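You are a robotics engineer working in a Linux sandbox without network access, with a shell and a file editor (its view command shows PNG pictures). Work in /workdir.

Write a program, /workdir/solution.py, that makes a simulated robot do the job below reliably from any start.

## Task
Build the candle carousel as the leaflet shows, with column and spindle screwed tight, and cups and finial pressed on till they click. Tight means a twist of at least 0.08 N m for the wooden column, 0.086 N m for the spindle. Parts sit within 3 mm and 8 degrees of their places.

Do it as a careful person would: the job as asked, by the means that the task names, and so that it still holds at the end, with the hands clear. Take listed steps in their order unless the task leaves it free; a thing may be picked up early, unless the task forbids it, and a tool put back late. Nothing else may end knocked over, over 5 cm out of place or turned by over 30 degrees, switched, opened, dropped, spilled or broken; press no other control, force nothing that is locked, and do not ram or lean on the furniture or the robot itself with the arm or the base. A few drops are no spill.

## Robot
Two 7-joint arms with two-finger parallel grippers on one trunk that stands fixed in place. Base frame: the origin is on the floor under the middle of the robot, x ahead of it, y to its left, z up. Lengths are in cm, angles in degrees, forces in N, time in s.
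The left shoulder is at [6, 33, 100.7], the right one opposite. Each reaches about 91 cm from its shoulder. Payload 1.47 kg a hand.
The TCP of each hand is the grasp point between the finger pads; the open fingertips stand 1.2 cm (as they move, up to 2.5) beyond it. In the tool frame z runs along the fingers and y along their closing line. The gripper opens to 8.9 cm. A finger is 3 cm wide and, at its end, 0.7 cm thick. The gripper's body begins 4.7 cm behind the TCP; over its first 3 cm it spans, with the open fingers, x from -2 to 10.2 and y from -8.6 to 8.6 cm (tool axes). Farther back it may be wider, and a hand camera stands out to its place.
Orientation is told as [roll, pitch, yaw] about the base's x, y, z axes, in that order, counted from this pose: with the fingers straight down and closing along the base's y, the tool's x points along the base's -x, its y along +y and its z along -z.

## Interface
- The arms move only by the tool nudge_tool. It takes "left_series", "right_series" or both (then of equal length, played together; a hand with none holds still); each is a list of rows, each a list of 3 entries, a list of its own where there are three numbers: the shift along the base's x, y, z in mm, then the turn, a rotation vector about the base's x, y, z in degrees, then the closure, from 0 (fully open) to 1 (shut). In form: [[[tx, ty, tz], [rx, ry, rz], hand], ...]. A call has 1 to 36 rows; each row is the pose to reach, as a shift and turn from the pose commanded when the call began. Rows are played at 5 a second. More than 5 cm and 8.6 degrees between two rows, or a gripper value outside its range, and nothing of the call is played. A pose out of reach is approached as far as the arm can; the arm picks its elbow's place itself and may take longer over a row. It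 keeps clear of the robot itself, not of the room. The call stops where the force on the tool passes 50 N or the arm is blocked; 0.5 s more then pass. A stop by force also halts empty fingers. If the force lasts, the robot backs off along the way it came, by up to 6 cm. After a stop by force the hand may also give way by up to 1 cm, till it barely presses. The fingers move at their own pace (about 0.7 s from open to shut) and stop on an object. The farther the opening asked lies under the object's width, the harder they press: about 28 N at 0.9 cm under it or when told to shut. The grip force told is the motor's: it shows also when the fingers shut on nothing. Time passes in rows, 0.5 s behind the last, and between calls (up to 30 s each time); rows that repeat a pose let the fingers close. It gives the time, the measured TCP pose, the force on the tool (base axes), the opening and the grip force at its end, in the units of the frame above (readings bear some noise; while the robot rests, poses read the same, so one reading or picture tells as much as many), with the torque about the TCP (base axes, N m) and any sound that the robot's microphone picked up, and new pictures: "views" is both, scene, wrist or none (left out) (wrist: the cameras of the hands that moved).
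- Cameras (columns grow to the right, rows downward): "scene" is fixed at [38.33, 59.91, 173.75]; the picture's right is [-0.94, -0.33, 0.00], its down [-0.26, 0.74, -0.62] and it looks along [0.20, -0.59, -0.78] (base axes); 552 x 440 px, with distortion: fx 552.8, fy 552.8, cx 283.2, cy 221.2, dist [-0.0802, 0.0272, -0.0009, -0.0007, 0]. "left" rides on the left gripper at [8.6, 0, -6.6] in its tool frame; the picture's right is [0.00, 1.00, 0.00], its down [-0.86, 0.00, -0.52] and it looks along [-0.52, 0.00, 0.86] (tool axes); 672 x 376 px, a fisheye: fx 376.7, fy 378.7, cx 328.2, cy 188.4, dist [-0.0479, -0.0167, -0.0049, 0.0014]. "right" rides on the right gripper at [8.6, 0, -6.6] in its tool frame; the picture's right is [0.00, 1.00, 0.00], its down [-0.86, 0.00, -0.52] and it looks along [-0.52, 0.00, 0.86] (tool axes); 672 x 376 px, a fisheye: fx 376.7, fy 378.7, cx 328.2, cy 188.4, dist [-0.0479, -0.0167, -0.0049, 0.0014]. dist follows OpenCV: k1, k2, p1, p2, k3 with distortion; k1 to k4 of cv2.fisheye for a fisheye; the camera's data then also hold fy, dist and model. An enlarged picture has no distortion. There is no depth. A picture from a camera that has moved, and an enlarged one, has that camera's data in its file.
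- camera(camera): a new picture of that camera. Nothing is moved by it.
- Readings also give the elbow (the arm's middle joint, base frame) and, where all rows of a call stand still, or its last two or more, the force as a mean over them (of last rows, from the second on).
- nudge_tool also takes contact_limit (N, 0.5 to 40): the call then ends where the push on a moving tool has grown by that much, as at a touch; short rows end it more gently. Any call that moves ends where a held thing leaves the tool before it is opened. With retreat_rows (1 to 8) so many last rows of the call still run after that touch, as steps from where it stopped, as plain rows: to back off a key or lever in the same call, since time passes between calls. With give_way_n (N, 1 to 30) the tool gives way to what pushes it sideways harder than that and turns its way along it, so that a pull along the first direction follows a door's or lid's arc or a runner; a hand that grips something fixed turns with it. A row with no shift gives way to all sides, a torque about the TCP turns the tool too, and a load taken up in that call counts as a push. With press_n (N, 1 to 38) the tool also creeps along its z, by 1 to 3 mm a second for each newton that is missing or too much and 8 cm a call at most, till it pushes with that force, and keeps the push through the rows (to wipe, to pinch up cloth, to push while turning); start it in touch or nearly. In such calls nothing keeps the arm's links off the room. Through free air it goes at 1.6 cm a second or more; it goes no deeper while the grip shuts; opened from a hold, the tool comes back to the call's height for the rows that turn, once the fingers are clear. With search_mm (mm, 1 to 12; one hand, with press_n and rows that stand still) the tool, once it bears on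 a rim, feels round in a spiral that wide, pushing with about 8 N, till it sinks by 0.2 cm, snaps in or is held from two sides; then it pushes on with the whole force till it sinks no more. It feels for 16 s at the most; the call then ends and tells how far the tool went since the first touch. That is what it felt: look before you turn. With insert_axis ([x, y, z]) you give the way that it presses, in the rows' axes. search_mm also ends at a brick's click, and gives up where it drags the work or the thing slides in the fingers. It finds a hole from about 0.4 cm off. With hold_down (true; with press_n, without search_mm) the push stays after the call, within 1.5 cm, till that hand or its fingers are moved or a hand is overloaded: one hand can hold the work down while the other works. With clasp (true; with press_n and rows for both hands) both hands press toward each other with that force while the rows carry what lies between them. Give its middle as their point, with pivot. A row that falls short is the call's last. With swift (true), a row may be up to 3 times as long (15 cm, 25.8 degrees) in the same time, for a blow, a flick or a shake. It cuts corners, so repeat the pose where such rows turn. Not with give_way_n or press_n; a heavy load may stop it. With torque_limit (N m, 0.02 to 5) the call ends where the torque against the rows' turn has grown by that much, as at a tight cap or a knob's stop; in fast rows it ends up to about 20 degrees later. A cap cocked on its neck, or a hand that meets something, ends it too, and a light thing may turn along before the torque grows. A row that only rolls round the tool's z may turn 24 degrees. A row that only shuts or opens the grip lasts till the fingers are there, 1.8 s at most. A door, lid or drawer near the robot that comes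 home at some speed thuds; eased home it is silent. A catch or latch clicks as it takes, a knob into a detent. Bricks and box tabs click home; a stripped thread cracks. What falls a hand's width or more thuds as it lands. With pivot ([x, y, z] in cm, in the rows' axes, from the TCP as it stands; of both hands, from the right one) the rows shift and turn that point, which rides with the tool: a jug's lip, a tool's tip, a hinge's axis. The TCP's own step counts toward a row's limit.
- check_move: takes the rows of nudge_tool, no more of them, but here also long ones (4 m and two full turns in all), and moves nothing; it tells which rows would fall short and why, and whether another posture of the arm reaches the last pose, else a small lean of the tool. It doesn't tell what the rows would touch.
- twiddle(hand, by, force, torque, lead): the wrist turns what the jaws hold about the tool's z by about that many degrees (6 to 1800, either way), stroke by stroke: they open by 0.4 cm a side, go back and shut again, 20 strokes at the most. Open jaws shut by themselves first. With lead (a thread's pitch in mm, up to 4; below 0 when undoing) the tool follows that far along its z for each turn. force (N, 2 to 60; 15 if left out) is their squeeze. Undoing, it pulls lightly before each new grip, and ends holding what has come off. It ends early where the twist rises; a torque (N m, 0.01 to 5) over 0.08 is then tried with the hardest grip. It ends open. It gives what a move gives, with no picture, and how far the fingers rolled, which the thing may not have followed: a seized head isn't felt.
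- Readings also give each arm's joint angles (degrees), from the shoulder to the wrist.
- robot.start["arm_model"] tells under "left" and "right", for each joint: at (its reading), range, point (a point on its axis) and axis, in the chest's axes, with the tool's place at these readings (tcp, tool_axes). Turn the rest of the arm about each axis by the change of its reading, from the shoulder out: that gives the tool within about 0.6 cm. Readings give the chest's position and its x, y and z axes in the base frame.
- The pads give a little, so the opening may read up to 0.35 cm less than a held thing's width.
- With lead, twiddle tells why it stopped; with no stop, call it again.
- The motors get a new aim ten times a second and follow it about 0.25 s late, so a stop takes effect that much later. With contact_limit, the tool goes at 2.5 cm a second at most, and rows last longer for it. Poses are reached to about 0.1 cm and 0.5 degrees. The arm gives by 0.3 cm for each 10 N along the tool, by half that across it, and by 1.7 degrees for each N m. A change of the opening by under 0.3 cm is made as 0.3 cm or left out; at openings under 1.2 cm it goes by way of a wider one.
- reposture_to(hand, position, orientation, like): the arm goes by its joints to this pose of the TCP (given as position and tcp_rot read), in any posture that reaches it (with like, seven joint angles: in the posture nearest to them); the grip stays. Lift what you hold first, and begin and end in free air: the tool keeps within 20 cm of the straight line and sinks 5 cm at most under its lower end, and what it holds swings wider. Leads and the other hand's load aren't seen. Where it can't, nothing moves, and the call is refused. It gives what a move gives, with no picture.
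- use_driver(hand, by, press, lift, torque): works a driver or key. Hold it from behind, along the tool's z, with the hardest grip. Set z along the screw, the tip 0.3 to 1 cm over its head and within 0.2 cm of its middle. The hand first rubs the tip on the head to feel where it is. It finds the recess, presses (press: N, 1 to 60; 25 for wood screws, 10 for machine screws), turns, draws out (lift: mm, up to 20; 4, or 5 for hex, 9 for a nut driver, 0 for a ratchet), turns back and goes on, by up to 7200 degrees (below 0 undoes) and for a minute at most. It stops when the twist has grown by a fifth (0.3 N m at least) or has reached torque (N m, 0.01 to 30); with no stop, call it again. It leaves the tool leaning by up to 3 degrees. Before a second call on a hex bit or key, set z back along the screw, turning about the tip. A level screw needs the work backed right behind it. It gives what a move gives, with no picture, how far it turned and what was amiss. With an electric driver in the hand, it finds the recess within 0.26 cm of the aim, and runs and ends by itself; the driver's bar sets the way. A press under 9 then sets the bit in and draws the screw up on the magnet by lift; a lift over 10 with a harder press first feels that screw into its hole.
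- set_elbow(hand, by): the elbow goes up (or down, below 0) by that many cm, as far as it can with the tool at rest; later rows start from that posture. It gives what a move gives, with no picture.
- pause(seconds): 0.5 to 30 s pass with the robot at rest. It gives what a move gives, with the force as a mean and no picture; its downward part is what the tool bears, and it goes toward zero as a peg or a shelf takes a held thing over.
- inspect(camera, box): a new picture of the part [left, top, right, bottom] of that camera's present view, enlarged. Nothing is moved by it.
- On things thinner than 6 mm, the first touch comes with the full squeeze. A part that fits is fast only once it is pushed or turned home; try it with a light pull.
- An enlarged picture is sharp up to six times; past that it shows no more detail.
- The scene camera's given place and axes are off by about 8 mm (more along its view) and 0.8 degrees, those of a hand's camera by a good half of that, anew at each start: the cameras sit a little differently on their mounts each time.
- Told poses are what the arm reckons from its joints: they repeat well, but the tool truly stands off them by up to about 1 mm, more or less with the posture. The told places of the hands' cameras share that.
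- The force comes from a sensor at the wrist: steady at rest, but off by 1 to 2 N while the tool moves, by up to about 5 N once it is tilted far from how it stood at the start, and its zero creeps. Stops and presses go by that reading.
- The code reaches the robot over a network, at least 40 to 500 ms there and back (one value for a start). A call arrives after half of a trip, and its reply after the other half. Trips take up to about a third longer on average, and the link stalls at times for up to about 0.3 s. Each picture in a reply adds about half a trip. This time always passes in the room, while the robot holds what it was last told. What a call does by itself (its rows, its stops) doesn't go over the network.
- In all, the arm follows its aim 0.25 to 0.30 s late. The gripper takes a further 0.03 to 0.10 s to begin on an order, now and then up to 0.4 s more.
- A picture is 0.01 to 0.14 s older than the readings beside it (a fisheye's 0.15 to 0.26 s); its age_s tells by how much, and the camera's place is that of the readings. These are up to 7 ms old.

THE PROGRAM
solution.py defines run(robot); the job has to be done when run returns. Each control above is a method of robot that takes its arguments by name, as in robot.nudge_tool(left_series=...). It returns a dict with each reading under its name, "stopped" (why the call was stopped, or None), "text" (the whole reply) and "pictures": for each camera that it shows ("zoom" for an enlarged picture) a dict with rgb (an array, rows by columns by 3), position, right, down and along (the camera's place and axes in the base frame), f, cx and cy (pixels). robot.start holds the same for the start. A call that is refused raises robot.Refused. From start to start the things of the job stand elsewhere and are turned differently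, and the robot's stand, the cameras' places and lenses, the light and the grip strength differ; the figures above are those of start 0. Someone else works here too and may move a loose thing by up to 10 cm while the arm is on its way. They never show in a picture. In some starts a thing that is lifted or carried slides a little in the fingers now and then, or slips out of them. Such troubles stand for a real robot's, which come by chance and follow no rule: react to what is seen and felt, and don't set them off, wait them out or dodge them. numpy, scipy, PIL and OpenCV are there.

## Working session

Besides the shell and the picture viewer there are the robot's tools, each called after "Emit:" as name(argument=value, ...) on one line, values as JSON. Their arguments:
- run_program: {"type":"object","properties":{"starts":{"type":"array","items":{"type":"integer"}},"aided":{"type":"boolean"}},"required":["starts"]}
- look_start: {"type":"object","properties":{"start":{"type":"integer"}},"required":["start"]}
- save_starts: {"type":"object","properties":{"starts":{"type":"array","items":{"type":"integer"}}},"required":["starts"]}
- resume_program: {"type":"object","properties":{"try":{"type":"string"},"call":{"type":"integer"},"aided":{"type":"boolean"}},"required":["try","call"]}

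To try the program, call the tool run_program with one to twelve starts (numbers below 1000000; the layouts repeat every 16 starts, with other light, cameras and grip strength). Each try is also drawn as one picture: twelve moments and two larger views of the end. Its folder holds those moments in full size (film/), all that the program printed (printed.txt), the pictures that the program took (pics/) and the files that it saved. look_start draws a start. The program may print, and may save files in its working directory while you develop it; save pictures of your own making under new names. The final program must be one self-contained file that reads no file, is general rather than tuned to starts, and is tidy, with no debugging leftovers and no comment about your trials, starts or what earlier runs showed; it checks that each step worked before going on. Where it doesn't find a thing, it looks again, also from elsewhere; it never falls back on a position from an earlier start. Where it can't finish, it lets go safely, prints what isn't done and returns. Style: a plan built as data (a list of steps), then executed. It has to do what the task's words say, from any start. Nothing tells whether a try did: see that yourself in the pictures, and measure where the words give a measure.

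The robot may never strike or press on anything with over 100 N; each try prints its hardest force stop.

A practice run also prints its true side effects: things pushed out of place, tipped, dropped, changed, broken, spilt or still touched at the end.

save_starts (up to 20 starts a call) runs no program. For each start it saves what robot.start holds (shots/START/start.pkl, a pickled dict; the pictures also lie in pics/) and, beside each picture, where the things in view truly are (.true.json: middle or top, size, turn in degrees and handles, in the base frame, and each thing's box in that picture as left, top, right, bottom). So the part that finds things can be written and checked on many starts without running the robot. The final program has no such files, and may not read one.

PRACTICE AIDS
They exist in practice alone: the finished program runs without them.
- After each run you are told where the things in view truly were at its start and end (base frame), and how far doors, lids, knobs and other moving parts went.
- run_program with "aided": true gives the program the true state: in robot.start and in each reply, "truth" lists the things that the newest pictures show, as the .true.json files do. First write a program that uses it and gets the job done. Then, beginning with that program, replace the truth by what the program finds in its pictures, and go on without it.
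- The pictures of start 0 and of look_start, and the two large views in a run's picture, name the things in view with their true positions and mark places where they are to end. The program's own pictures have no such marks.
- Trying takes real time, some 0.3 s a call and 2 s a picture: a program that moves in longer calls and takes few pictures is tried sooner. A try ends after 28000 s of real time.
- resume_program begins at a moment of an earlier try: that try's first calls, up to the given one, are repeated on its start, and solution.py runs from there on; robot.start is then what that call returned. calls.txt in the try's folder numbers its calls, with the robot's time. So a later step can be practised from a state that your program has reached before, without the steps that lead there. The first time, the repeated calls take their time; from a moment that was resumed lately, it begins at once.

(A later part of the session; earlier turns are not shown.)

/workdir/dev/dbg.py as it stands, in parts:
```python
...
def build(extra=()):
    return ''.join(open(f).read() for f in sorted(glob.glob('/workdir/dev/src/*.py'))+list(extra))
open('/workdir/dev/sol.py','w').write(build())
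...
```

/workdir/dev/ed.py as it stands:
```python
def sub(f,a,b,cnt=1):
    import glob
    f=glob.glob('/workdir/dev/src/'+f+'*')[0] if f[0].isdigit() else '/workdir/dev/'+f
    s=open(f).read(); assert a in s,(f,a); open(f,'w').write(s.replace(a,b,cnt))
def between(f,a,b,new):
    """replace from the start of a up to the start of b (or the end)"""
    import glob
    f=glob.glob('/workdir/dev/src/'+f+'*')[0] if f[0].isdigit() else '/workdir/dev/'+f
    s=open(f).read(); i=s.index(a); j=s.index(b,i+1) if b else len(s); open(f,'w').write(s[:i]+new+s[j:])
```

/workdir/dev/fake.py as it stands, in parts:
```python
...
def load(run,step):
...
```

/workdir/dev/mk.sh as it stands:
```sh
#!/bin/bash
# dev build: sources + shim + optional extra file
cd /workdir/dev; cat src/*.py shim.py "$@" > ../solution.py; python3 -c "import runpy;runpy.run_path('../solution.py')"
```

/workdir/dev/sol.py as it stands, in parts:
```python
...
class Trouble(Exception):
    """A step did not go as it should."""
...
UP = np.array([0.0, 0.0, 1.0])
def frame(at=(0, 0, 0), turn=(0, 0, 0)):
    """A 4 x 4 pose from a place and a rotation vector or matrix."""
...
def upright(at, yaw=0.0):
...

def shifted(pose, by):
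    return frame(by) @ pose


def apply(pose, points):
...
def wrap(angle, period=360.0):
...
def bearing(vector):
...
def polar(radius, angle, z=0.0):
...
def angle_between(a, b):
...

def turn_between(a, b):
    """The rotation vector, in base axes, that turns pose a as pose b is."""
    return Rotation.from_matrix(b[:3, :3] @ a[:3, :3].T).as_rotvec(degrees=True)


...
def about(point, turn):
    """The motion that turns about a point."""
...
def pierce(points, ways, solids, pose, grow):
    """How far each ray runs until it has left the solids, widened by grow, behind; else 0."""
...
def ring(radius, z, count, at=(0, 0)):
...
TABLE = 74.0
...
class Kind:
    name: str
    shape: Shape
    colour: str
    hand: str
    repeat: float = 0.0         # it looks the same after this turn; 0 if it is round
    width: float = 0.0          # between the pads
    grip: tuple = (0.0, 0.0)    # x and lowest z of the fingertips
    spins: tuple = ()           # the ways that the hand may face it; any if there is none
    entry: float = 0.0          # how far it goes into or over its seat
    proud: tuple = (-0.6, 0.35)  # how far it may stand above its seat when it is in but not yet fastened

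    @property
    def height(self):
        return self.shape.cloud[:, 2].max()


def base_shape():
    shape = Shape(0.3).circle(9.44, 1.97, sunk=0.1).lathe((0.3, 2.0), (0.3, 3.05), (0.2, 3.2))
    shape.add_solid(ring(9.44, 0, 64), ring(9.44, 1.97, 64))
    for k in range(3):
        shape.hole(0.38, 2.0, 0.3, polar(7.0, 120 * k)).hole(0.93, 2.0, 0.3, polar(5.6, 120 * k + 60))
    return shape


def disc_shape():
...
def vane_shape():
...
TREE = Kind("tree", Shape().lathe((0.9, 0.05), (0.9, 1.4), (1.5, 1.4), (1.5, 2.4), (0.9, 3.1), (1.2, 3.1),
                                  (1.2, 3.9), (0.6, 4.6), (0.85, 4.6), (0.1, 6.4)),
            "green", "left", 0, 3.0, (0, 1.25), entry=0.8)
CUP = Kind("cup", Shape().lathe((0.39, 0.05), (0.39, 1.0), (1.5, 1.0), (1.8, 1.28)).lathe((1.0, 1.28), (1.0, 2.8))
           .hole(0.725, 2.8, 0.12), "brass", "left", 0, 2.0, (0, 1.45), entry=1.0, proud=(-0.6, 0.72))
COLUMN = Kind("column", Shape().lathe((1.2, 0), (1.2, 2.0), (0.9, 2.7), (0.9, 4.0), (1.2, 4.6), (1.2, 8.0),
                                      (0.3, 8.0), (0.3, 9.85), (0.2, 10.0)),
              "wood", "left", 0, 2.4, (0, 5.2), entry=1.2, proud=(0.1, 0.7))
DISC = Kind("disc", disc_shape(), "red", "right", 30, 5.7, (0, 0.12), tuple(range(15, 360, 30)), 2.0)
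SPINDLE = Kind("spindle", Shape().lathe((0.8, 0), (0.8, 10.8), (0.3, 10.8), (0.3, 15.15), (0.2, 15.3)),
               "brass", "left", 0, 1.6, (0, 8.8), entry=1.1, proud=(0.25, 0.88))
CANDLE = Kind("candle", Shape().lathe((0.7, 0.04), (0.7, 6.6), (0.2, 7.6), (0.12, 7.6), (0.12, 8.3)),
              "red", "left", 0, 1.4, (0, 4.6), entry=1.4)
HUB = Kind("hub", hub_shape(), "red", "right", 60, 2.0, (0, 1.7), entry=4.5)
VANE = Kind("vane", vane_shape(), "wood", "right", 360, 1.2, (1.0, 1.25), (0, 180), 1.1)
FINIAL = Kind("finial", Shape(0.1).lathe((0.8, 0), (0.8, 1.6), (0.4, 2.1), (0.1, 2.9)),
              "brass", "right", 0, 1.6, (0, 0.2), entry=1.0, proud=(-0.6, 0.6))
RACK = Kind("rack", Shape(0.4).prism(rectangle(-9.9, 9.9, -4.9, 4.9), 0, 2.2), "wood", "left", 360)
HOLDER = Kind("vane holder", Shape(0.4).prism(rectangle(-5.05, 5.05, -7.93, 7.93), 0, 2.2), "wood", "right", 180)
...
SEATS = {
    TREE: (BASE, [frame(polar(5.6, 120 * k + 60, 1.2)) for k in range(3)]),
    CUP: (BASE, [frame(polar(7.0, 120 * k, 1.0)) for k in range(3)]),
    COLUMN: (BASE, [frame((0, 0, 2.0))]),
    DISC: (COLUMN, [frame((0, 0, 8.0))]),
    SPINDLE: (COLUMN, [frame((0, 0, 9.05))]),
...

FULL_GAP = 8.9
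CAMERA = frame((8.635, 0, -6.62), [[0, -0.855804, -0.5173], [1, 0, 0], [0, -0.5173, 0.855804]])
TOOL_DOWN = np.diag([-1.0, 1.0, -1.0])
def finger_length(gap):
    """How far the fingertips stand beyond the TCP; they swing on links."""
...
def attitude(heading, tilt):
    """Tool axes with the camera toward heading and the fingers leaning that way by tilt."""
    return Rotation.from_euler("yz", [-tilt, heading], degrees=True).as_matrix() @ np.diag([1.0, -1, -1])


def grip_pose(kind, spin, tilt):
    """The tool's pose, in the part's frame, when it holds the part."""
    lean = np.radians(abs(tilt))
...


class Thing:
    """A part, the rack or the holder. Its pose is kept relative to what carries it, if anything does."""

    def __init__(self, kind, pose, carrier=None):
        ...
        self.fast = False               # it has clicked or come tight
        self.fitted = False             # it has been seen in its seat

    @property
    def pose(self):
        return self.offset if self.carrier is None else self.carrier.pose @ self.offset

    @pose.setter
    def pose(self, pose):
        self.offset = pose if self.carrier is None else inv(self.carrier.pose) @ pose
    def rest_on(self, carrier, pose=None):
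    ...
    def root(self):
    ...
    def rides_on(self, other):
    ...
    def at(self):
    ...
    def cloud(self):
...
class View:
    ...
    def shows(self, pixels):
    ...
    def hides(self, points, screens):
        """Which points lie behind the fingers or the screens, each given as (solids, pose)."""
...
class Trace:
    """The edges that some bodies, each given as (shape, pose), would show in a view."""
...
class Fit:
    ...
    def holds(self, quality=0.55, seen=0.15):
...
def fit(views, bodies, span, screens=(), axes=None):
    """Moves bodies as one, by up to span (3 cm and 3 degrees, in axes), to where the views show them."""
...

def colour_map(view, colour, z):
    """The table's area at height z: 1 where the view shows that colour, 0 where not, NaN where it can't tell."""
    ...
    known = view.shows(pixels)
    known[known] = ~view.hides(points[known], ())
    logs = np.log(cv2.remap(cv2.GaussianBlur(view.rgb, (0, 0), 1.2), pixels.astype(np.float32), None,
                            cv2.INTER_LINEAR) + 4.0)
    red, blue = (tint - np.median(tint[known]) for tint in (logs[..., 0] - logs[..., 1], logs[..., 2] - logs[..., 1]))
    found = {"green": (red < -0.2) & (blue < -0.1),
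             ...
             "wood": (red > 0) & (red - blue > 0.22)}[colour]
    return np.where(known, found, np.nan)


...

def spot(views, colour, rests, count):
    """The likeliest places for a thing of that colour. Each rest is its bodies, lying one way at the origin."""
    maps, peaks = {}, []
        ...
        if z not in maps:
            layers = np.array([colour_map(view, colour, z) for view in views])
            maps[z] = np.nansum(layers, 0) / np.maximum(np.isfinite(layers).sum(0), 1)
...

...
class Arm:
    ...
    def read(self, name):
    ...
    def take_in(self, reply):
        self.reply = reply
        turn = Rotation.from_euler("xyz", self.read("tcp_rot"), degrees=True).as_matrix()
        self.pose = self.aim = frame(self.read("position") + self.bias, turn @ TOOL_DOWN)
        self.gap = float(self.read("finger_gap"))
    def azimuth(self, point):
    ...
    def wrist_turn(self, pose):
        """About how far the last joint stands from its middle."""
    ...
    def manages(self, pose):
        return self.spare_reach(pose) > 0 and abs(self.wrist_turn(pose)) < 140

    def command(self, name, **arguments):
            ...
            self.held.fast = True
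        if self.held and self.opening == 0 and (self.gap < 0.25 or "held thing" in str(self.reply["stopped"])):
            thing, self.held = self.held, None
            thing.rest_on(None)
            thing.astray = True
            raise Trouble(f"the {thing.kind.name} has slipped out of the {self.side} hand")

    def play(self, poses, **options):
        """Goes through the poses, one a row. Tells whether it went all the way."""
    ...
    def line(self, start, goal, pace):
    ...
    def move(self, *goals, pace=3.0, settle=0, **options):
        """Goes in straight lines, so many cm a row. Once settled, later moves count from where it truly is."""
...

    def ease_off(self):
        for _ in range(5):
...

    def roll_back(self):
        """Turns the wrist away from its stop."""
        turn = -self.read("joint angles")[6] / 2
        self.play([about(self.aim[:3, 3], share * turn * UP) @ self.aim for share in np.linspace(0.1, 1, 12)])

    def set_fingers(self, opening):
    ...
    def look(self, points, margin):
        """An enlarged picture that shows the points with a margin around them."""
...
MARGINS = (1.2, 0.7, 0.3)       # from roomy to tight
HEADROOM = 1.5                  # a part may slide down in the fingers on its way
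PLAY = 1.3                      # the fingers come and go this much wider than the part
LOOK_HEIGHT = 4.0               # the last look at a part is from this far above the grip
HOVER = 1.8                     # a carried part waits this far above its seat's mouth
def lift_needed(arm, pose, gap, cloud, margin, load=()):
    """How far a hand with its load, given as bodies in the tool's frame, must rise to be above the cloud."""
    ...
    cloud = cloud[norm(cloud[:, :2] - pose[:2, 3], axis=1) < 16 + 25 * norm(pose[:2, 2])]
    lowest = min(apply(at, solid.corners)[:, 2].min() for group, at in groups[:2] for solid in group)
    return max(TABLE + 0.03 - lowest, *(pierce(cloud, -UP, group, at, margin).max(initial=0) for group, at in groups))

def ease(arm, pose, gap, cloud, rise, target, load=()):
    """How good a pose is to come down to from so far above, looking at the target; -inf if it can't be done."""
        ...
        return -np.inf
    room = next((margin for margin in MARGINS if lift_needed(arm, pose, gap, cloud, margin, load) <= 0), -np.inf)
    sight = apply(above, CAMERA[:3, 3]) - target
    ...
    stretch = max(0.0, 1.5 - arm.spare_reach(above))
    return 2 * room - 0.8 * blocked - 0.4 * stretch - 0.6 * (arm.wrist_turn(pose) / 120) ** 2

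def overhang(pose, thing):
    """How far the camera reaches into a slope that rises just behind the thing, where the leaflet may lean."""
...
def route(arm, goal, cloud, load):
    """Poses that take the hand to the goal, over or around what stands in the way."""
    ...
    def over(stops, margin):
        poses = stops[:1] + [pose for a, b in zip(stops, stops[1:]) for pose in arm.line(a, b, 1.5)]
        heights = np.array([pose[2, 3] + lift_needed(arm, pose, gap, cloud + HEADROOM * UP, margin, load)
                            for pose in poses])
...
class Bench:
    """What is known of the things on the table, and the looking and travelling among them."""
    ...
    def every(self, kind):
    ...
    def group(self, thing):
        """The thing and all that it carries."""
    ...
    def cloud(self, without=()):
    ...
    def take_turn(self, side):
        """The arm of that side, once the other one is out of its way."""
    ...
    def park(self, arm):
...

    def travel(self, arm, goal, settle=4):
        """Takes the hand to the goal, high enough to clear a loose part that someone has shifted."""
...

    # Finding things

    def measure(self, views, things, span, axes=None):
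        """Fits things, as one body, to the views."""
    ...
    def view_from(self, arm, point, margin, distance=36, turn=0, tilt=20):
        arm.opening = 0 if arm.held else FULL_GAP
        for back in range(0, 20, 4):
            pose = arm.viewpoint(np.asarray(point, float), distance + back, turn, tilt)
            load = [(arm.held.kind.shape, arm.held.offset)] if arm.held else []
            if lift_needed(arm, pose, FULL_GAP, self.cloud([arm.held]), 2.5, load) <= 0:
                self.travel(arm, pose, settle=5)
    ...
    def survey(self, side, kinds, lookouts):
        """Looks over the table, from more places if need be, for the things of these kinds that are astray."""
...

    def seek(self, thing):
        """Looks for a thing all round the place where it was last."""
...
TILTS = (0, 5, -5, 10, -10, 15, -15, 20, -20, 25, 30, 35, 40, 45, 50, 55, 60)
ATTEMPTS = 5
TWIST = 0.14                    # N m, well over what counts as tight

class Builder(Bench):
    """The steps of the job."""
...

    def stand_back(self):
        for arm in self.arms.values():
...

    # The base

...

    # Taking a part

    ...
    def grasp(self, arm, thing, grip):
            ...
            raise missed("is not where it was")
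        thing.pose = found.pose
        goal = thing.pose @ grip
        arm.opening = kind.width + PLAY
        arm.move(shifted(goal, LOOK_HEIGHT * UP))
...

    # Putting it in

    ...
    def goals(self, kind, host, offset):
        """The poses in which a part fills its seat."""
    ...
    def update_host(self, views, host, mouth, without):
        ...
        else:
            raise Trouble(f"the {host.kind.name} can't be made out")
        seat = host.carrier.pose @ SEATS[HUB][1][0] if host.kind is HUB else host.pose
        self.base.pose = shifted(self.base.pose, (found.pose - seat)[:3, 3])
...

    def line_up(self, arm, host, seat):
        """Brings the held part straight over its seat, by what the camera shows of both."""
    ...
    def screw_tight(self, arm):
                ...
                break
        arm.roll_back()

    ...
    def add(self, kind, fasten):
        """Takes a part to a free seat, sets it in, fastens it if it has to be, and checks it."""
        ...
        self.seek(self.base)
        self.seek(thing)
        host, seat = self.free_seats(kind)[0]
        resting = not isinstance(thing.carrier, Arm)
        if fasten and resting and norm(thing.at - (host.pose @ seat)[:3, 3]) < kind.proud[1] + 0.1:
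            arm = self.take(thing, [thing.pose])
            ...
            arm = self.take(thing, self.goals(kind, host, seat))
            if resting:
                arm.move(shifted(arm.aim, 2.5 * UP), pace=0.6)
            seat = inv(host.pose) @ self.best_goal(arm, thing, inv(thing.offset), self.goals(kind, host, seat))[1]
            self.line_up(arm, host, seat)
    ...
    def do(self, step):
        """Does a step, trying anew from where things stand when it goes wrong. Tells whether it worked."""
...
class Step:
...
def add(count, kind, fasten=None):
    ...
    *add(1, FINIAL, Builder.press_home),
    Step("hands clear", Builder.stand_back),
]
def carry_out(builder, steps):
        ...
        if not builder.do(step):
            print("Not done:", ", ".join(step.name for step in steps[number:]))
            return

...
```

```bash
cd /workdir/dev && cp -r src src_019 && python3 - <<'E'
from ed import *
# ---- parts
sub('20','''FULL_GAP = 8.9
''','''# How a part may lie after a fall, as roll and pitch.
RESTS = {TREE: [(0, 96)], CUP: [(0, 42), (0, 118), (0, 180)], COLUMN: [(0, 90)], DISC: [(0, 22)],
         SPINDLE: [(0, 90)], CANDLE: [(0, 90)], HUB: [(0, 20), (0, 55), (0, 145), (0, 180)], FINIAL: [(0, 90)],
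         VANE: [(-38, 8), (-70, -3), (90, -9), (130, 0), (167, 0)]}

# The point by which a part can be taken however it lies, and its width there.
WAISTS = {TREE: ((0, 0, 2.3), 3.0), CUP: ((0, 0, 1.25), 3.6), COLUMN: ((0, 0, 6.0), 2.4), DISC: ((0, 0, 0.45), 5.7),
          SPINDLE: ((0, 0, 7.0), 1.6), CANDLE: ((0, 0, 4.8), 1.4), HUB: ((0, 0, 0.7), 7.8), FINIAL: ((0, 0, 1.2), 1.6),
          VANE: ((1.0, 0, 1.75), 3.0)}

FULL_GAP = 8.9
''')
sub('20','VANE = Kind("vane", vane_shape(), "wood"','VANE = Kind("vane", vane_shape(), "pale wood"')
sub('20','''        return self.shape.cloud[:, 2].max()
''','''        return self.shape.cloud[:, 2].max()

    @property
    def middle(self):
        return (self.shape.cloud.min(0) + self.shape.cloud.max(0)) / 2

    def lying(self, site, roll, pitch, yaw):
        """Its pose when it lies on the table, so turned."""
        pose = frame(turn=Rotation.from_euler("xyz", [roll, pitch, yaw], degrees=True).as_matrix())
        return shifted(pose, [*(site - apply(pose, self.middle)[:2]), TABLE - apply(pose, self.shape.cloud)[:, 2].min()])
''')
between('20','def grip_pose','class Thing','''def corner_drop(tilt):
    """How much lower a leaning fingertip's corner is than its middle."""
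    return 1.15 * np.sin(np.radians(abs(tilt))) + 0.45 * (1 - np.cos(np.radians(tilt)))


def grip_pose(kind, spin, tilt):
    """The tool's pose, in the part's frame, when it holds the part."""
    tip = polar(0.8 * np.clip(tilt / 20, -1, 1), spin, corner_drop(tilt)) + [kind.grip[0], 0, kind.grip[1]]
    return frame(tip, attitude(spin, tilt)) @ frame((0, 0, -finger_length(kind.width)))


def waist_grip(thing, heading, tilt):
    """The same for a part that lies: the tool stands so in the room, with the pads' lowest corner at the waist."""
    waist, width = WAISTS[thing.kind]
    waist, lean = apply(thing.pose, waist), np.radians(tilt)
    excess = corner_drop(tilt) + 0.55 * np.cos(lean) + 0.12 - (waist[2] - max(thing.cloud[:, 2].min(), TABLE))
    aside = np.clip(max(excess, 0) / np.sin(lean), -1.1, 1.1) if tilt else 0.0
    pose = frame(waist + max(excess - aside * np.sin(lean), 0) * UP, attitude(heading, tilt))
    return inv(thing.pose) @ pose @ frame((aside, 0, 0.55 - finger_length(width)))


''')
sub('20','''        self.fitted = False             # it has been seen in its seat
''','''        self.fitted = False             # it has been seen in its seat
        self.width = kind.width         # where it was last gripped
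        self.misses = 0

    def lose(self):
        self.rest_on(None)
        self.astray = True
''')
sub('20','''    @property
    def body(self):''','''    @property
    def middle(self):
        return apply(self.pose, self.kind.middle)

    @property
    def body(self):''')
sub('10','''def turn_between(a, b):''','''def lean_of(pose):
    return angle_between(pose[:3, 2], UP)


def turn_between(a, b):''')
# ---- spot
sub('35','def colour_map(view, colour, z):','def colour_map(view, colour, z, screens):')
sub('35','view.hides(points[known], ())','view.hides(points[known], screens)')
between('35','    red, blue = (tint','    return np.where(known','''    red, blue, light = (tint - np.median(tint[known])
                        for tint in (logs[..., 0] - logs[..., 1], logs[..., 2] - logs[..., 1], logs[..., 1]))
    wood = (red > 0) & (red - blue > 0.22)
    found = {"green": (red < -0.2) & (blue < -0.1),
             "red": (red > 0.55) & (blue > -0.3),
             "brass": (red > 0) & (blue < -0.55),
             "wood": wood,
             "pale wood": wood & (light > -0.6)}[colour]
''')
sub('35','def spot(views, colour, rests, count):','def spot(views, colour, rests, count, screens=()):')
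sub('35','colour_map(view, colour, z) for','colour_map(view, colour, z, screens) for')
# ---- arm
between('40','        if self.held and self.opening == 0','    def play','''        if self.held and self.opening == 0 and (self.gap < min(self.held.width - 0.3, 0.25)
                                                or "held thing" in str(self.reply["stopped"])):
            thing, self.held = self.held, None
            thing.lose()
            raise Trouble(f"the {thing.kind.name} has slipped out of the {self.side} hand")

''')
sub('40','''    def roll_back(self):
        """Turns the wrist away from its stop."""
        turn = -self.read("joint angles")[6] / 2
        self.play([about(self.aim[:3, 3], share * turn * UP) @ self.aim for share in np.linspace(0.1, 1, 12)])
''','''    def roll(self, angle):
        """Turns the hand about its own z."""
        count = 1 + int(abs(angle) / 7.5)
        self.play([self.aim @ upright((0, 0, 0), angle * (k + 1) / count) for k in range(count)])
''')
sub('70','arm.roll_back()','arm.roll(arm.read("joint angles")[6] / 2)')
# ---- room
between('50','    lowest = min(apply(at','def ease','''    fingers = [apply(at, solid.corners)[:, 2].min() for group, at in [(solids[:8], pose), *groups[2:]] for solid in group]
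    rest = [apply(at, solid.corners)[:, 2].min() for group, at in [(solids[8:], pose), groups[1]] for solid in group]
    return max(TABLE + 0.03 - min(fingers), TABLE + 1.5 - min(rest),
               *(pierce(cloud, -UP, group, at, margin).max(initial=0) for group, at in groups))


''')
sub('50','def ease(arm, pose, gap, cloud, rise, target, load=()):','def ease(arm, pose, gap, cloud, rise, target):')
sub('50','lift_needed(arm, pose, gap, cloud, margin, load) <= 0), -np.inf)','lift_needed(arm, pose, gap, cloud, margin) <= 0), -np.inf)')
sub('50','lift_needed(arm, pose, gap, cloud + HEADROOM * UP, margin, load)','lift_needed(arm, shifted(pose, -HEADROOM * UP), gap, cloud, margin, load)')
# ---- bench
between('60','    def travel','    # Finding things','''    def load(self, arm):
        return [(thing.kind.shape, inv(arm.pose) @ thing.pose) for thing in self.things if thing.rides_on(arm)]

    def obstacles(self, arm):
        """Points to travel over: on all things, and all round those that may have been shifted."""
        clouds = [self.cloud(self.group(arm))]
        for thing in self.things:
            if thing.root.astray or thing.carrier is None and thing.kind in SEATS:
                top = min(thing.cloud[:, 2].max(), np.inf if thing.carrier else TABLE + thing.kind.height)
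                clouds += [ring(radius, top - HEADROOM, 3 * radius + 1, thing.at) for radius in range(0, 13, 2)]
        return np.vstack(clouds)

    def travel(self, arm, goal, settle=4):
        if not arm.move(*route(arm, goal, self.obstacles(arm), self.load(arm)), settle=settle):
            raise Trouble(f"the {arm.side} hand was held up on its way")

''')
sub('60','''            load = [(arm.held.kind.shape, arm.held.offset)] if arm.held else []
            if lift_needed(arm, pose, FULL_GAP, self.cloud([arm.held]), 2.5, load) <= 0:''','''            if lift_needed(arm, shifted(pose, -2 * UP), FULL_GAP, self.obstacles(arm), 2.5, self.load(arm)) <= 0:''')
sub('60','for back in range(0, 20, 4):','for back in range(0, 28, 4):')
between('60','    def seek',None,'''    def weigh(self, views, kind, guesses, span):
        """Fits of a part, one from each guess at its pose, the best first."""
        fits, screens = [], self.screens()
        for pose in guesses:
            axes = pose @ frame(kind.middle)
            near = sorted(views, key=lambda view: -Trace(view, [(kind.shape, pose)], screens).seen)[:3]
            found = fit(near, [(kind.shape, pose)], span * np.r_[1, 1, 1, 14, 14, min(kind.repeat / 2.5, 24)], screens, axes)
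            if found.holds(0.3, 0.3) and apply(found.pose, kind.shape.cloud)[:, 2].min() > TABLE - 0.6:
                fits.append(found)
        return sorted(fits, key=lambda found: -found.quality)

    def search(self, thing, lookouts):
        """Finds a part however it lies: straight below where it was last, or wherever its colour shows."""
        kind, arm, views = thing.kind, self.take_turn(thing.kind.hand), []
        below = [shifted(thing.pose, -fall * UP) for fall in np.arange(0, thing.at[2] - TABLE + 1.1, 2.2)]
        rests = [[(kind.shape, shifted(kind.lying((0, 0), roll, pitch, yaw), UP))]
                 for roll, pitch in [(0, 0), *RESTS[kind]]
                 for yaw in (range(0, 360, 15) if pitch % 180 or kind is VANE else [0])]
        parts = self.screens([self.base, *self.every(RACK), *self.every(HOLDER)])
        for lookout in lookouts:
            views.append(self.view_from(arm, (*lookout, TABLE), 23))
            if len(views) < 2:
                continue
            spotted = [bodies[0][1] for bodies in spot(views, kind.colour, rests, 8 + 4 * len(RESTS[kind]), parts)]
            fits = self.weigh(views, kind, below + spotted, 1.3)
            print("   search", [(apply(f.pose, kind.middle).round(1).tolist(), round(lean_of(f.pose)), round(float(f.quality), 2)) for f in fits[:4]])  #D
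            if fits:
                middle = apply(fits[0].pose, kind.middle)
                views[:0] = [self.view_from(arm, middle, norm(kind.middle) + 4, 24, turn, 0) for turn in (-70, 70)]
                fits = self.weigh(views[:2], kind, [found.pose for found in fits[:8]], 0.7)
                print("   closer", [(apply(f.pose, kind.middle).round(1).tolist(), round(lean_of(f.pose)), round(float(f.quality), 2)) for f in fits[:4]])  #D
            if fits and fits[0].holds():
                thing.pose, thing.astray = fits[0].pose, False
                return
        raise Trouble(f"not found: {kind.name}")

    def seek(self, thing):
        """If a thing is astray, looks for it all round the place where it was last."""
        thing = thing.root
        if thing.astray:
            here = np.clip(thing.middle[:2], (57, -50), (78, 35))
            lookouts = [here + way for way in ((0, -6), (0, 6), (10, 0), (0, -20), (0, 20))]
            if thing.kind in SEATS:
                self.search(thing, lookouts)
            else:
                self.survey(thing.kind.hand, [thing.kind], lookouts)


''')
E
python3 - <<'E'
import pickle
s=pickle.load(open('/workdir/shots/0/start.pkl','rb'))
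m=s['arm_model']['left']
print(m if not isinstance(m,dict) else {k:v for k,v in m.items()})
E
```

```text
{'at': [-37.43, -15.32, 3.62, 117.44, 0.97, 77.85, 145.85], 'range': [[-175.0, 175.0], [-116.0, 118.0], [-175.0, 175.0], [-3.0, 181.0], [-175.0, 175.0], [-95.0, 178.0], [-175.0, 175.0]], 'point': [[6.0, 33.0, 0.0], [6.0, 33.0, 0.0], [-0.15, 28.3, 28.26], [4.07, 31.1, 29.64], [33.2, 50.71, 30.01], [33.2, 50.71, 30.01], [39.49, 54.97, 20.31]], 'axis': [[0.0, 0.0, -1.0], [-0.6078, 0.7941, 0.0], [0.2097, 0.1606, -0.9645], [-0.5583, 0.8295, 0.0167], [-0.809, -0.5487, 0.2106], [-0.5613, 0.8276, 0.0001], [0.0002, 0.0, 1.0]], 'slides': [False, False, False, False, False, False, False], 'tcp': [39.49, 54.97, 5.33], 'tool_axes': [[-1.0, 0.0001, 0.0002], [0.0001, 1.0, 0.0], [-0.0002, 0.0, -1.0]]}
```

```bash
cd /workdir/dev && python3 - <<'E'
from ed import *
between('20','    def lying(self','\n\ndef base_shape','''    def lying(self, site, pose):
        """Its pose when it lies on the table at that site, turned as in the given pose."""
        lowest = apply(pose, self.shape.cloud)[:, 2].min()
        return shifted(pose, [*(site - apply(pose, self.middle)[:2]), TABLE - lowest])
''')
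sub('60','shifted(kind.lying((0, 0), roll, pitch, yaw), UP)','shifted(kind.lying((0, 0), turned(roll, pitch, yaw)), UP)')
sub('10','''def shifted(pose, by):''','''def turned(roll, pitch, yaw):
    return frame(turn=Rotation.from_euler("xyz", [roll, pitch, yaw], degrees=True).as_matrix())


def shifted(pose, by):''')
sub('40','''        turn = Rotation.from_euler("xyz", self.read("tcp_rot"), degrees=True).as_matrix()
''','''        turn = turned(*self.read("tcp_rot"))[:3, :3]
''')
sub('20','''Rotation.from_euler("yz", [-tilt, heading], degrees=True).as_matrix() @''','''turned(0, -tilt, heading)[:3, :3] @''')
sub('40','and abs(self.wrist_turn(pose)) < 140','and abs(self.wrist_turn(pose)) < 140 and lean_of(-pose) < 62')
sub('50','''    return 2 * room - 0.8 * blocked - 0.4 * stretch - 0.6''','''    return 2 * room - 0.8 * blocked - 0.4 * stretch - 0.02 * lean_of(-pose) - 0.6''')
sub('50','''HEADROOM = 1.5''','''EASIEST = 2 * MARGINS[0]
HEADROOM = 1.5''')
open('src/65_handle.py','w').write('''# ---------------------------------------------------------------- handling

TILTS = (0, 5, -5, 10, -10, 15, -15, 20, -20, 25, 30, 35, 40, 45, 50, 55, 60)
MEETING = np.array([38.0, 0.0, 86.0])   # where the hands meet, clear of the carousel


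class Handler(Bench):
    """Taking parts, letting them go, and setting them right after a fall."""

    def plan_grip(self, arm, thing, goals):
        """The tool's pose on the part that best suits its place and one of the goals, or None."""
        kind = thing.kind
        cloud, gap = self.cloud(self.group(thing)), kind.width + PLAY
        target = apply(thing.pose, (kind.grip[0], 0, min(kind.grip[1] + 1, kind.height)))
        best, chosen = -np.inf, None
        for tilt in TILTS:
            if 2 * EASIEST - 0.04 * abs(tilt) + 0.02 * lean_of(thing.pose) < best:
                continue
            picks = []
            for spin in kind.spins or range(0, 360, 15):
                pose = thing.pose @ grip_pose(kind, spin, tilt)
                if overhang(pose, thing) < 0 and abs(pose[2, 1]) < 0.15:
                    picks.append((ease(arm, pose, gap, cloud, LOOK_HEIGHT + 1, target), spin))
            for pick, spin in sorted(picks, reverse=True)[:4 if kind.repeat else 1]:
                grip = grip_pose(kind, spin, tilt)
                score = pick + self.best_goal(arm, thing, grip, goals)[0] if pick + EASIEST > best else pick
                if score > best and pick + EASIEST > best:
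                    best, chosen = score, grip
                    told = spin, tilt  #D
        print("   plan", kind.name, round(best, 2), chosen is not None and told)  #D
        return chosen

    def best_goal(self, arm, thing, grip, goals):
        """The ease of the goal that suits the grip best, and that goal."""
        kind = thing.kind
        cloud = self.cloud(self.group(thing))
        eases = [ease(arm, goal @ grip, kind.width + PLAY, cloud, kind.entry + HOVER + 1,
                      apply(goal, (0, 0, kind.entry + 1))) for goal in goals]
        return max(eases), goals[np.argmax(eases)]

    def grasp(self, arm, thing, grip, width):
        """Looks at the part from close by, comes down on it and shuts the fingers."""
        kind = thing.kind

        def missed(how):
            thing.misses += 1
            thing.root.astray = True
            if thing.misses > 1:
                thing.lose()
            return Trouble(f"the {kind.name} {how}")

        arm.opening = min(width + 2.5, FULL_GAP)
        self.travel(arm, shifted(thing.pose @ grip, LOOK_HEIGHT * UP))
        view = arm.look(thing.cloud, 1.5)
        lean = 2.0 if thing.carrier or lean_of(thing.pose) > 0.1 else 0.0
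        found = self.measure([view], self.group(thing), (0.8, 0.8, 0.4, lean, lean, max(min(kind.repeat, 5), lean)))
        if not found.holds(0.45):
            raise missed("is not where it was")
        thing.pose = found.pose
        goal = thing.pose @ grip
        arm.opening = width + PLAY
        arm.move(shifted(goal, LOOK_HEIGHT * UP))
        if arm.move(goal, pace=0.5, contact_limit=6) or arm.pose[2, 3] < goal[2, 3] + 0.3:
            arm.set_fingers(0)
        if not min(width, kind.width) - 0.3 < arm.gap < width + 0.3:
            arm.set_fingers(width + PLAY)
            arm.move(shifted(goal, LOOK_HEIGHT * UP), pace=1.0, settle=2)
            raise missed("did not come between the fingers")
        arm.held, thing.width = thing, width
        thing.rest_on(arm, arm.pose @ inv(grip))

    def take(self, thing, goals):
        """Gives the arm that holds the part, after it has taken it with a grip that suits one of the goals."""
        for _ in range(4):
            if isinstance(thing.carrier, Arm):
                return self.take_turn(thing.carrier.side)
            self.seek(thing)
            if lean_of(thing.pose) < (8 if thing.kind is VANE else 50):
                for arm in sorted(self.arms.values(), key=lambda arm: arm.side != thing.kind.hand):
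                    grip = self.plan_grip(arm, thing, goals)
                    if grip is not None:
                        self.grasp(self.take_turn(arm.side), thing, grip, thing.kind.width)
                        return arm
            if thing.carrier or thing is self.base:
                break
            try:
                self.set_right(thing, goals)
            except Trouble:
                self.empty_hands()
                raise
        raise Trouble(f"no hand can take the {thing.kind.name} to its place")

    def let_go(self, arm, carrier):
        thing, arm.held = arm.held, None
        thing.rest_on(carrier)
        arm.set_fingers(thing.width + PLAY)
        above = shifted(arm.aim, LOOK_HEIGHT * UP)
        if not arm.move(above, pace=1.0, settle=4):
            arm.move(above, pace=1.0, settle=4)

    # Fallen parts

    def free_sites(self, arm, thing):
        """The best few places on the table to put a part down: with room around, near to it and within reach."""
        cloud = self.cloud(self.group(thing))[:, :2]
        sites = np.array(list(product(range(58, 75, 4), range(-52, 42, 3))))
        merit = [norm(cloud - site, axis=1).min(initial=10) - 0.03 * norm(site - thing.at[:2])
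                 - 0.3 * max(norm(site - arm.shoulder[:2]) - 58, 0) for site in sites]
        return sites[np.argsort(merit)[::-1][:6]]

    def set_down(self, arm, pose):
        """Lets the held part go where it touches the table, with the tool at about this pose."""
        thing = arm.held
        self.travel(arm, shifted(pose, 2.5 * UP))
        arm.move(shifted(pose, -1.5 * UP), pace=0.2, contact_limit=2.5)
        arm.ease_off()
        self.let_go(arm, None)
        thing.lose()

    def empty_hands(self):
        """Puts down whatever the hands hold."""
        for arm in sorted(self.arms.values(), key=lambda arm: bool(arm.held)):
            if arm.held:
                thing, site = arm.held, self.free_sites(arm, arm.held)[0]
                level = frame(turn=attitude(arm.azimuth(site), 0)) @ thing.offset
                goal = thing.pose if thing is self.base else thing.kind.lying(site, level)
                self.set_down(arm, goal @ inv(thing.offset))
            self.park(arm)

    def set_right(self, thing, goals):
        """Takes a part that lies badly by its waist and brings it a step nearer to how it can be used."""
        kind, width, cloud = thing.kind, WAISTS[thing.kind][1], self.cloud([thing])
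        lying = thing.pose[:3, 0 if kind is VANE else 2]
        picks = []
        for arm, way, turn, tilt in product(self.arms.values(), [bearing(lying)] if abs(lying[2]) < 0.98
                                            else range(0, 360, 45), (0, 180), range(-40, 61, 5)):
            grip = waist_grip(thing, way + turn, tilt)
            pick = ease(arm, thing.pose @ grip, width + PLAY, cloud, LOOK_HEIGHT + 1, thing.middle)
            if pick > -np.inf and overhang(thing.pose @ grip, thing) < 0:
                picks.append((pick, arm, grip, way))
        if not picks:
            raise Trouble(f"no hand can get at the {kind.name}")
        picks.sort(key=lambda pick: -pick[0])
        _, arm, grip, _ = picks[0]
        if kind is VANE and abs(grip[0, 2]) < 0.35:
            self.grasp(self.take_turn(arm.side), thing, grip, width)
            self.turn_over(arm, goals)
        else:
            arm, grip, pose = self.plan_tumble(thing, picks)
            self.grasp(self.take_turn(arm.side), thing, grip, width)
            self.set_down(arm, pose)

    def plan_tumble(self, thing, picks):
        """The arm, grip and last pose of the tool that put the part down in the open, as upright as may be."""
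        kind, cloud, lean = thing.kind, self.cloud([thing]), lean_of(thing.pose)
        pitches = [pitch for _, pitch in [(0, 0), *RESTS[kind]] if pitch < lean - 20 and kind is not VANE]
        sites = {arm: self.free_sites(arm, thing) for arm in self.arms.values()}
        best, chosen = -np.inf, None
        for pitch, (pick, arm, grip, way) in product([*pitches, lean], picks):
            tipped = frame(turn=polar(pitch - lean, way + 90)) @ thing.pose
            gain = pick - 0.1 * max(pitch, 45)
            if gain + EASIEST - 0.02 * lean_of(-tipped @ grip) < best or lean_of(-tipped @ grip) > 62:
                continue
            for site, yaw in product(sites[arm], range(-180, 180, 30)):
                pose = kind.lying(site, turned(0, 0, arm.azimuth(site) + 180 + yaw - way) @ tipped) @ grip
                score = gain - 0.01 * abs(yaw) * (pitch > 0) + ease(
                    arm, shifted(pose, 0.8 * UP), WAISTS[kind][1] + PLAY, cloud, LOOK_HEIGHT, pose[:3, 3])
                if score > best:
                    best, chosen = score, (arm, grip, pose)
                    told = arm.side, round(lean), pitch, round(lean_of(-thing.pose @ grip)), round(lean_of(-pose)), site.tolist(), yaw  #D
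        if chosen is None:
            raise Trouble(f"there is no room to put the {kind.name} down")
        print("   tumble", told)  #D
        return chosen

    def turn_over(self, arm, goals):
        """The other hand takes the vane by its blade, turns it right side up and gives it back."""
        vane, helper = arm.held, next(other for other in self.arms.values() if other is not arm)
        level = shifted(turned(0, -45, 90 * np.sign(helper.shoulder[1])), MEETING)
        self.travel(arm, level @ turned(bearing(-vane.offset[2, 2:0:-1]), 0, 0) @ inv(vane.offset))
        axes = vane.pose @ frame((1, 0, 1.75), (0, 90, 0))
        found = self.measure([arm.look(vane.cloud, 1.5)], [vane], (1, 1, 0.6, 6, 6, 48), axes)
        if not found.holds(0.45):
            raise Trouble("the vane can't be made out in the fingers")
        vane.pose = found.pose
        roll = turn_between(vane.pose, level) @ level[:3, 0]
        pinches = [frame((9.8, 0, 1.75), (spin, 0, 0)) @ turned(0, -90, 0) for spin in (120, 300)]
        pinch, roll = min(product(pinches, (roll, roll - 360 * np.sign(roll))), key=lambda way: max(
            abs(helper.wrist_turn(vane.pose @ way[0]) + share * way[1]) for share in (0, 1)))
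        self.pass_on(arm, helper, pinch, 0.2)
        helper.roll(-roll)
        grips = [grip_pose(VANE, spin, 0) for spin in VANE.spins]
        self.pass_on(helper, arm, max(grips, key=lambda grip: self.best_goal(arm, vane, grip, goals)[0]), VANE.width)

    def pass_on(self, giver, taker, grip, width):
        """One hand takes the part from the other; each comes and goes along its own fingers."""
        thing, back = giver.held, frame((0, 0, -5))
        taker.opening = width + 2.5
        taker.move(thing.pose @ grip @ back @ back, thing.pose @ grip @ back, settle=4)
        found = self.measure([taker.look(thing.cloud, 1.5)], [thing], (0.6, 0.6, 0.6, 6, 6, 6), frame(thing.middle))
        if not found.holds(0.4):
            raise Trouble(f"the {taker.side} hand can't make out the {thing.kind.name}")
        thing.pose = found.pose
        if not taker.move(thing.pose @ grip @ back, thing.pose @ grip, pace=0.5, contact_limit=6):
            taker.move(taker.aim @ back)
            raise Trouble(f"the {taker.side} hand can't get at the {thing.kind.name}")
        taker.set_fingers(0)
        giver.held = None
        giver.set_fingers(thing.width + PLAY)
        taker.held, thing.width = thing, width
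        thing.rest_on(taker, taker.pose @ inv(grip))
        giver.move(giver.aim @ back @ back, pace=1.5, settle=2)


''')
between('70','TILTS = ','ATTEMPTS','')
between('70','    # Taking a part','    # Putting it in','')
sub('70','class Builder(Bench)','class Builder(Handler)')
sub('70','''        self.seek(thing)
        host, seat''','''        host, seat''')
sub('70','''        resting = not isinstance(thing.carrier, Arm)
        if fasten and resting and norm''','''        if fasten and thing.carrier is host and norm''')
sub('70','''            if resting:
                arm.move(shifted(arm.aim, 2.5 * UP), pace=0.6)
''','''            arm.move(shifted(arm.aim, 2.5 * UP), pace=0.6)
''')
sub('70','''            thing.rest_on(None)
            thing.astray = True
''','''            thing.lose()
''')
sub('70','''        thing.pose = found.pose
        off, lean = (thing.offset - seat)[:3, 3], angle_between(thing.offset[:3, 2], UP)
''','''        if host is self.base:
            yaw = wrap(bearing(apply(inv(host.pose), found.pose[:3, 3])) - bearing(seat[:3, 3]))
            host.pose = host.pose @ turned(0, 0, np.clip(yaw, -6, 6))
        thing.pose = found.pose
        off, lean = (thing.offset - seat)[:3, 3], lean_of(thing.offset)
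''')
sub('70','''        else:
            raise Trouble(f"the {host.kind.name} can't be made out")''','''        else:
            self.base.astray = True
            raise Trouble(f"the {host.kind.name} can't be made out")''')
between('70','    def stand_back','    # The base','')
sub('70','Step("hands clear", Builder.stand_back)','Step("hands clear", Builder.empty_hands)')
sub('70','''steps[number:]))
            return''','''steps[number:-1]))
            builder.do(steps[-1])
            return''')
import re,glob
for f in glob.glob('src/*.py'):
    s=open(f).read(); s2=re.sub(r'upright\(\(0, 0, 0\), ','turned(0, 0, ',s); open(f,'w').write(s2)
E
cat > drop.py <<'E'
import random as _rnd, zlib as _zl
_DROP = dict(p=globals().get('_P', 0.3), kinds=globals().get('_K'), done=set())
_tr0 = Bench.travel
def _tr(s, arm, goal, settle=4):
    t = arm.held
    if t and t.kind in SEATS and id(t) not in _DROP['done'] and not t.fitted:
        _DROP['done'].add(id(t))
        rng = _rnd.Random(_zl.crc32(arm.pose.round(2).tobytes()) + globals().get('_SEED', 0))
        if rng.random() < (_DROP['kinds'].get(t.kind.name, 0) if _DROP['kinds'] else _DROP['p']):
            poses = route(arm, goal, s.obstacles(arm), s.load(arm))
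            rows = [p for a, b in zip([arm.aim, *poses], poses) for p in arm.line(a, b, 3.0)]
            ok = [k for k in range(len(rows)) if (rows[k] @ t.offset)[2, 3] < TABLE + globals().get('_H', 12)] or [0]
            k = rng.choice(ok)
            arm.play(rows[:k + 1]); arm.held = None; arm.opening = t.width + 0.6
            arm.play((rows[k:] + rows[-1:] * 3)[:2]); t.lose()
            print('DROP', t.kind.name, t.at.round(1))
            raise Trouble('dropped')
    return _tr0(s, arm, goal, settle)
Bench.travel = _tr
E
python3 rs.py 019_start23 12 13
```

```text
try 019_start23 call 118
```

Emit:
resume_program(try="019_start23", call=118)

```text
start 23: the program ran to its end; ended at 417 s after 65 calls; force stops 0; side effects: none; picture: runs/020_start23/film.png
truly, at the start (base frame, cm): carousel base middle [65.4, -9.2, 75.6], turned -102.0 degrees; slim candle middle [74.3, 7.3, 78.4], turned -84.0 degrees; wooden tree middle [60.7, 8.4, 77.2], turned -54.0 degrees; slim candle middle [73.8, 12.3, 78.4], turned -84.0 degrees; wooden tree middle [53.1, 11.4, 77.2], turned -85.0 degrees; slim candle middle [73.3, 17.2, 78.4], turned -84.0 degrees; wooden tree middle [57.5, 19.9, 77.2], turned -84.0 degrees; scalloped disc middle [80.1, -40.2, 74.4], turned -100.0 degrees; vane hub middle [82.9, -27.7, 75.7], turned -99.0 degrees; vane middle [57.2, -43.0, 76.6], turned -82.0 degrees; vane middle [62.7, -42.3, 76.6], turned -82.0 degrees; vane middle [68.1, -41.6, 76.6], turned -82.0 degrees; vane middle [55.7, -31.5, 76.6], turned 98.0 degrees; vane middle [61.1, -30.8, 76.6], turned 98.0 degrees; vane middle [66.6, -30.1, 76.6], turned 98.0 degrees; candle cup middle [68.9, 6.8, 76.6], turned -84.0 degrees
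truly, at the end (base frame, cm): carousel base middle [59.4, -3.6, 75.6], turned -82.0 degrees; slim candle middle [74.3, 7.3, 78.4], turned -84.0 degrees; wooden tree middle [62.8, -8.1, 78.4], turned -26.0 degrees; slim candle middle [73.8, 12.3, 78.4], turned -84.0 degrees; wooden tree middle [53.8, -4.4, 78.4], turned -92.0 degrees; slim candle middle [73.3, 17.2, 78.4], turned -84.0 degrees; wooden tree middle [61.5, 1.6, 78.4], turned -107.0 degrees; scalloped disc middle [80.1, -40.2, 74.4], turned -100.0 degrees; vane hub middle [82.9, -27.7, 75.7], turned -99.0 degrees; vane middle [57.2, -43.0, 76.6], turned -82.0 degrees; vane middle [62.7, -42.3, 76.6], turned -82.0 degrees; vane middle [68.1, -41.6, 76.6], turned -82.0 degrees; vane middle [55.7, -31.5, 76.6], turned 98.0 degrees; vane middle [61.1, -30.8, 76.6], turned 98.0 degrees; vane middle [66.6, -30.1, 76.6], turned 98.0 degrees; candle cup middle [66.3, -2.7, 76.4], turned 171.0 degrees
```

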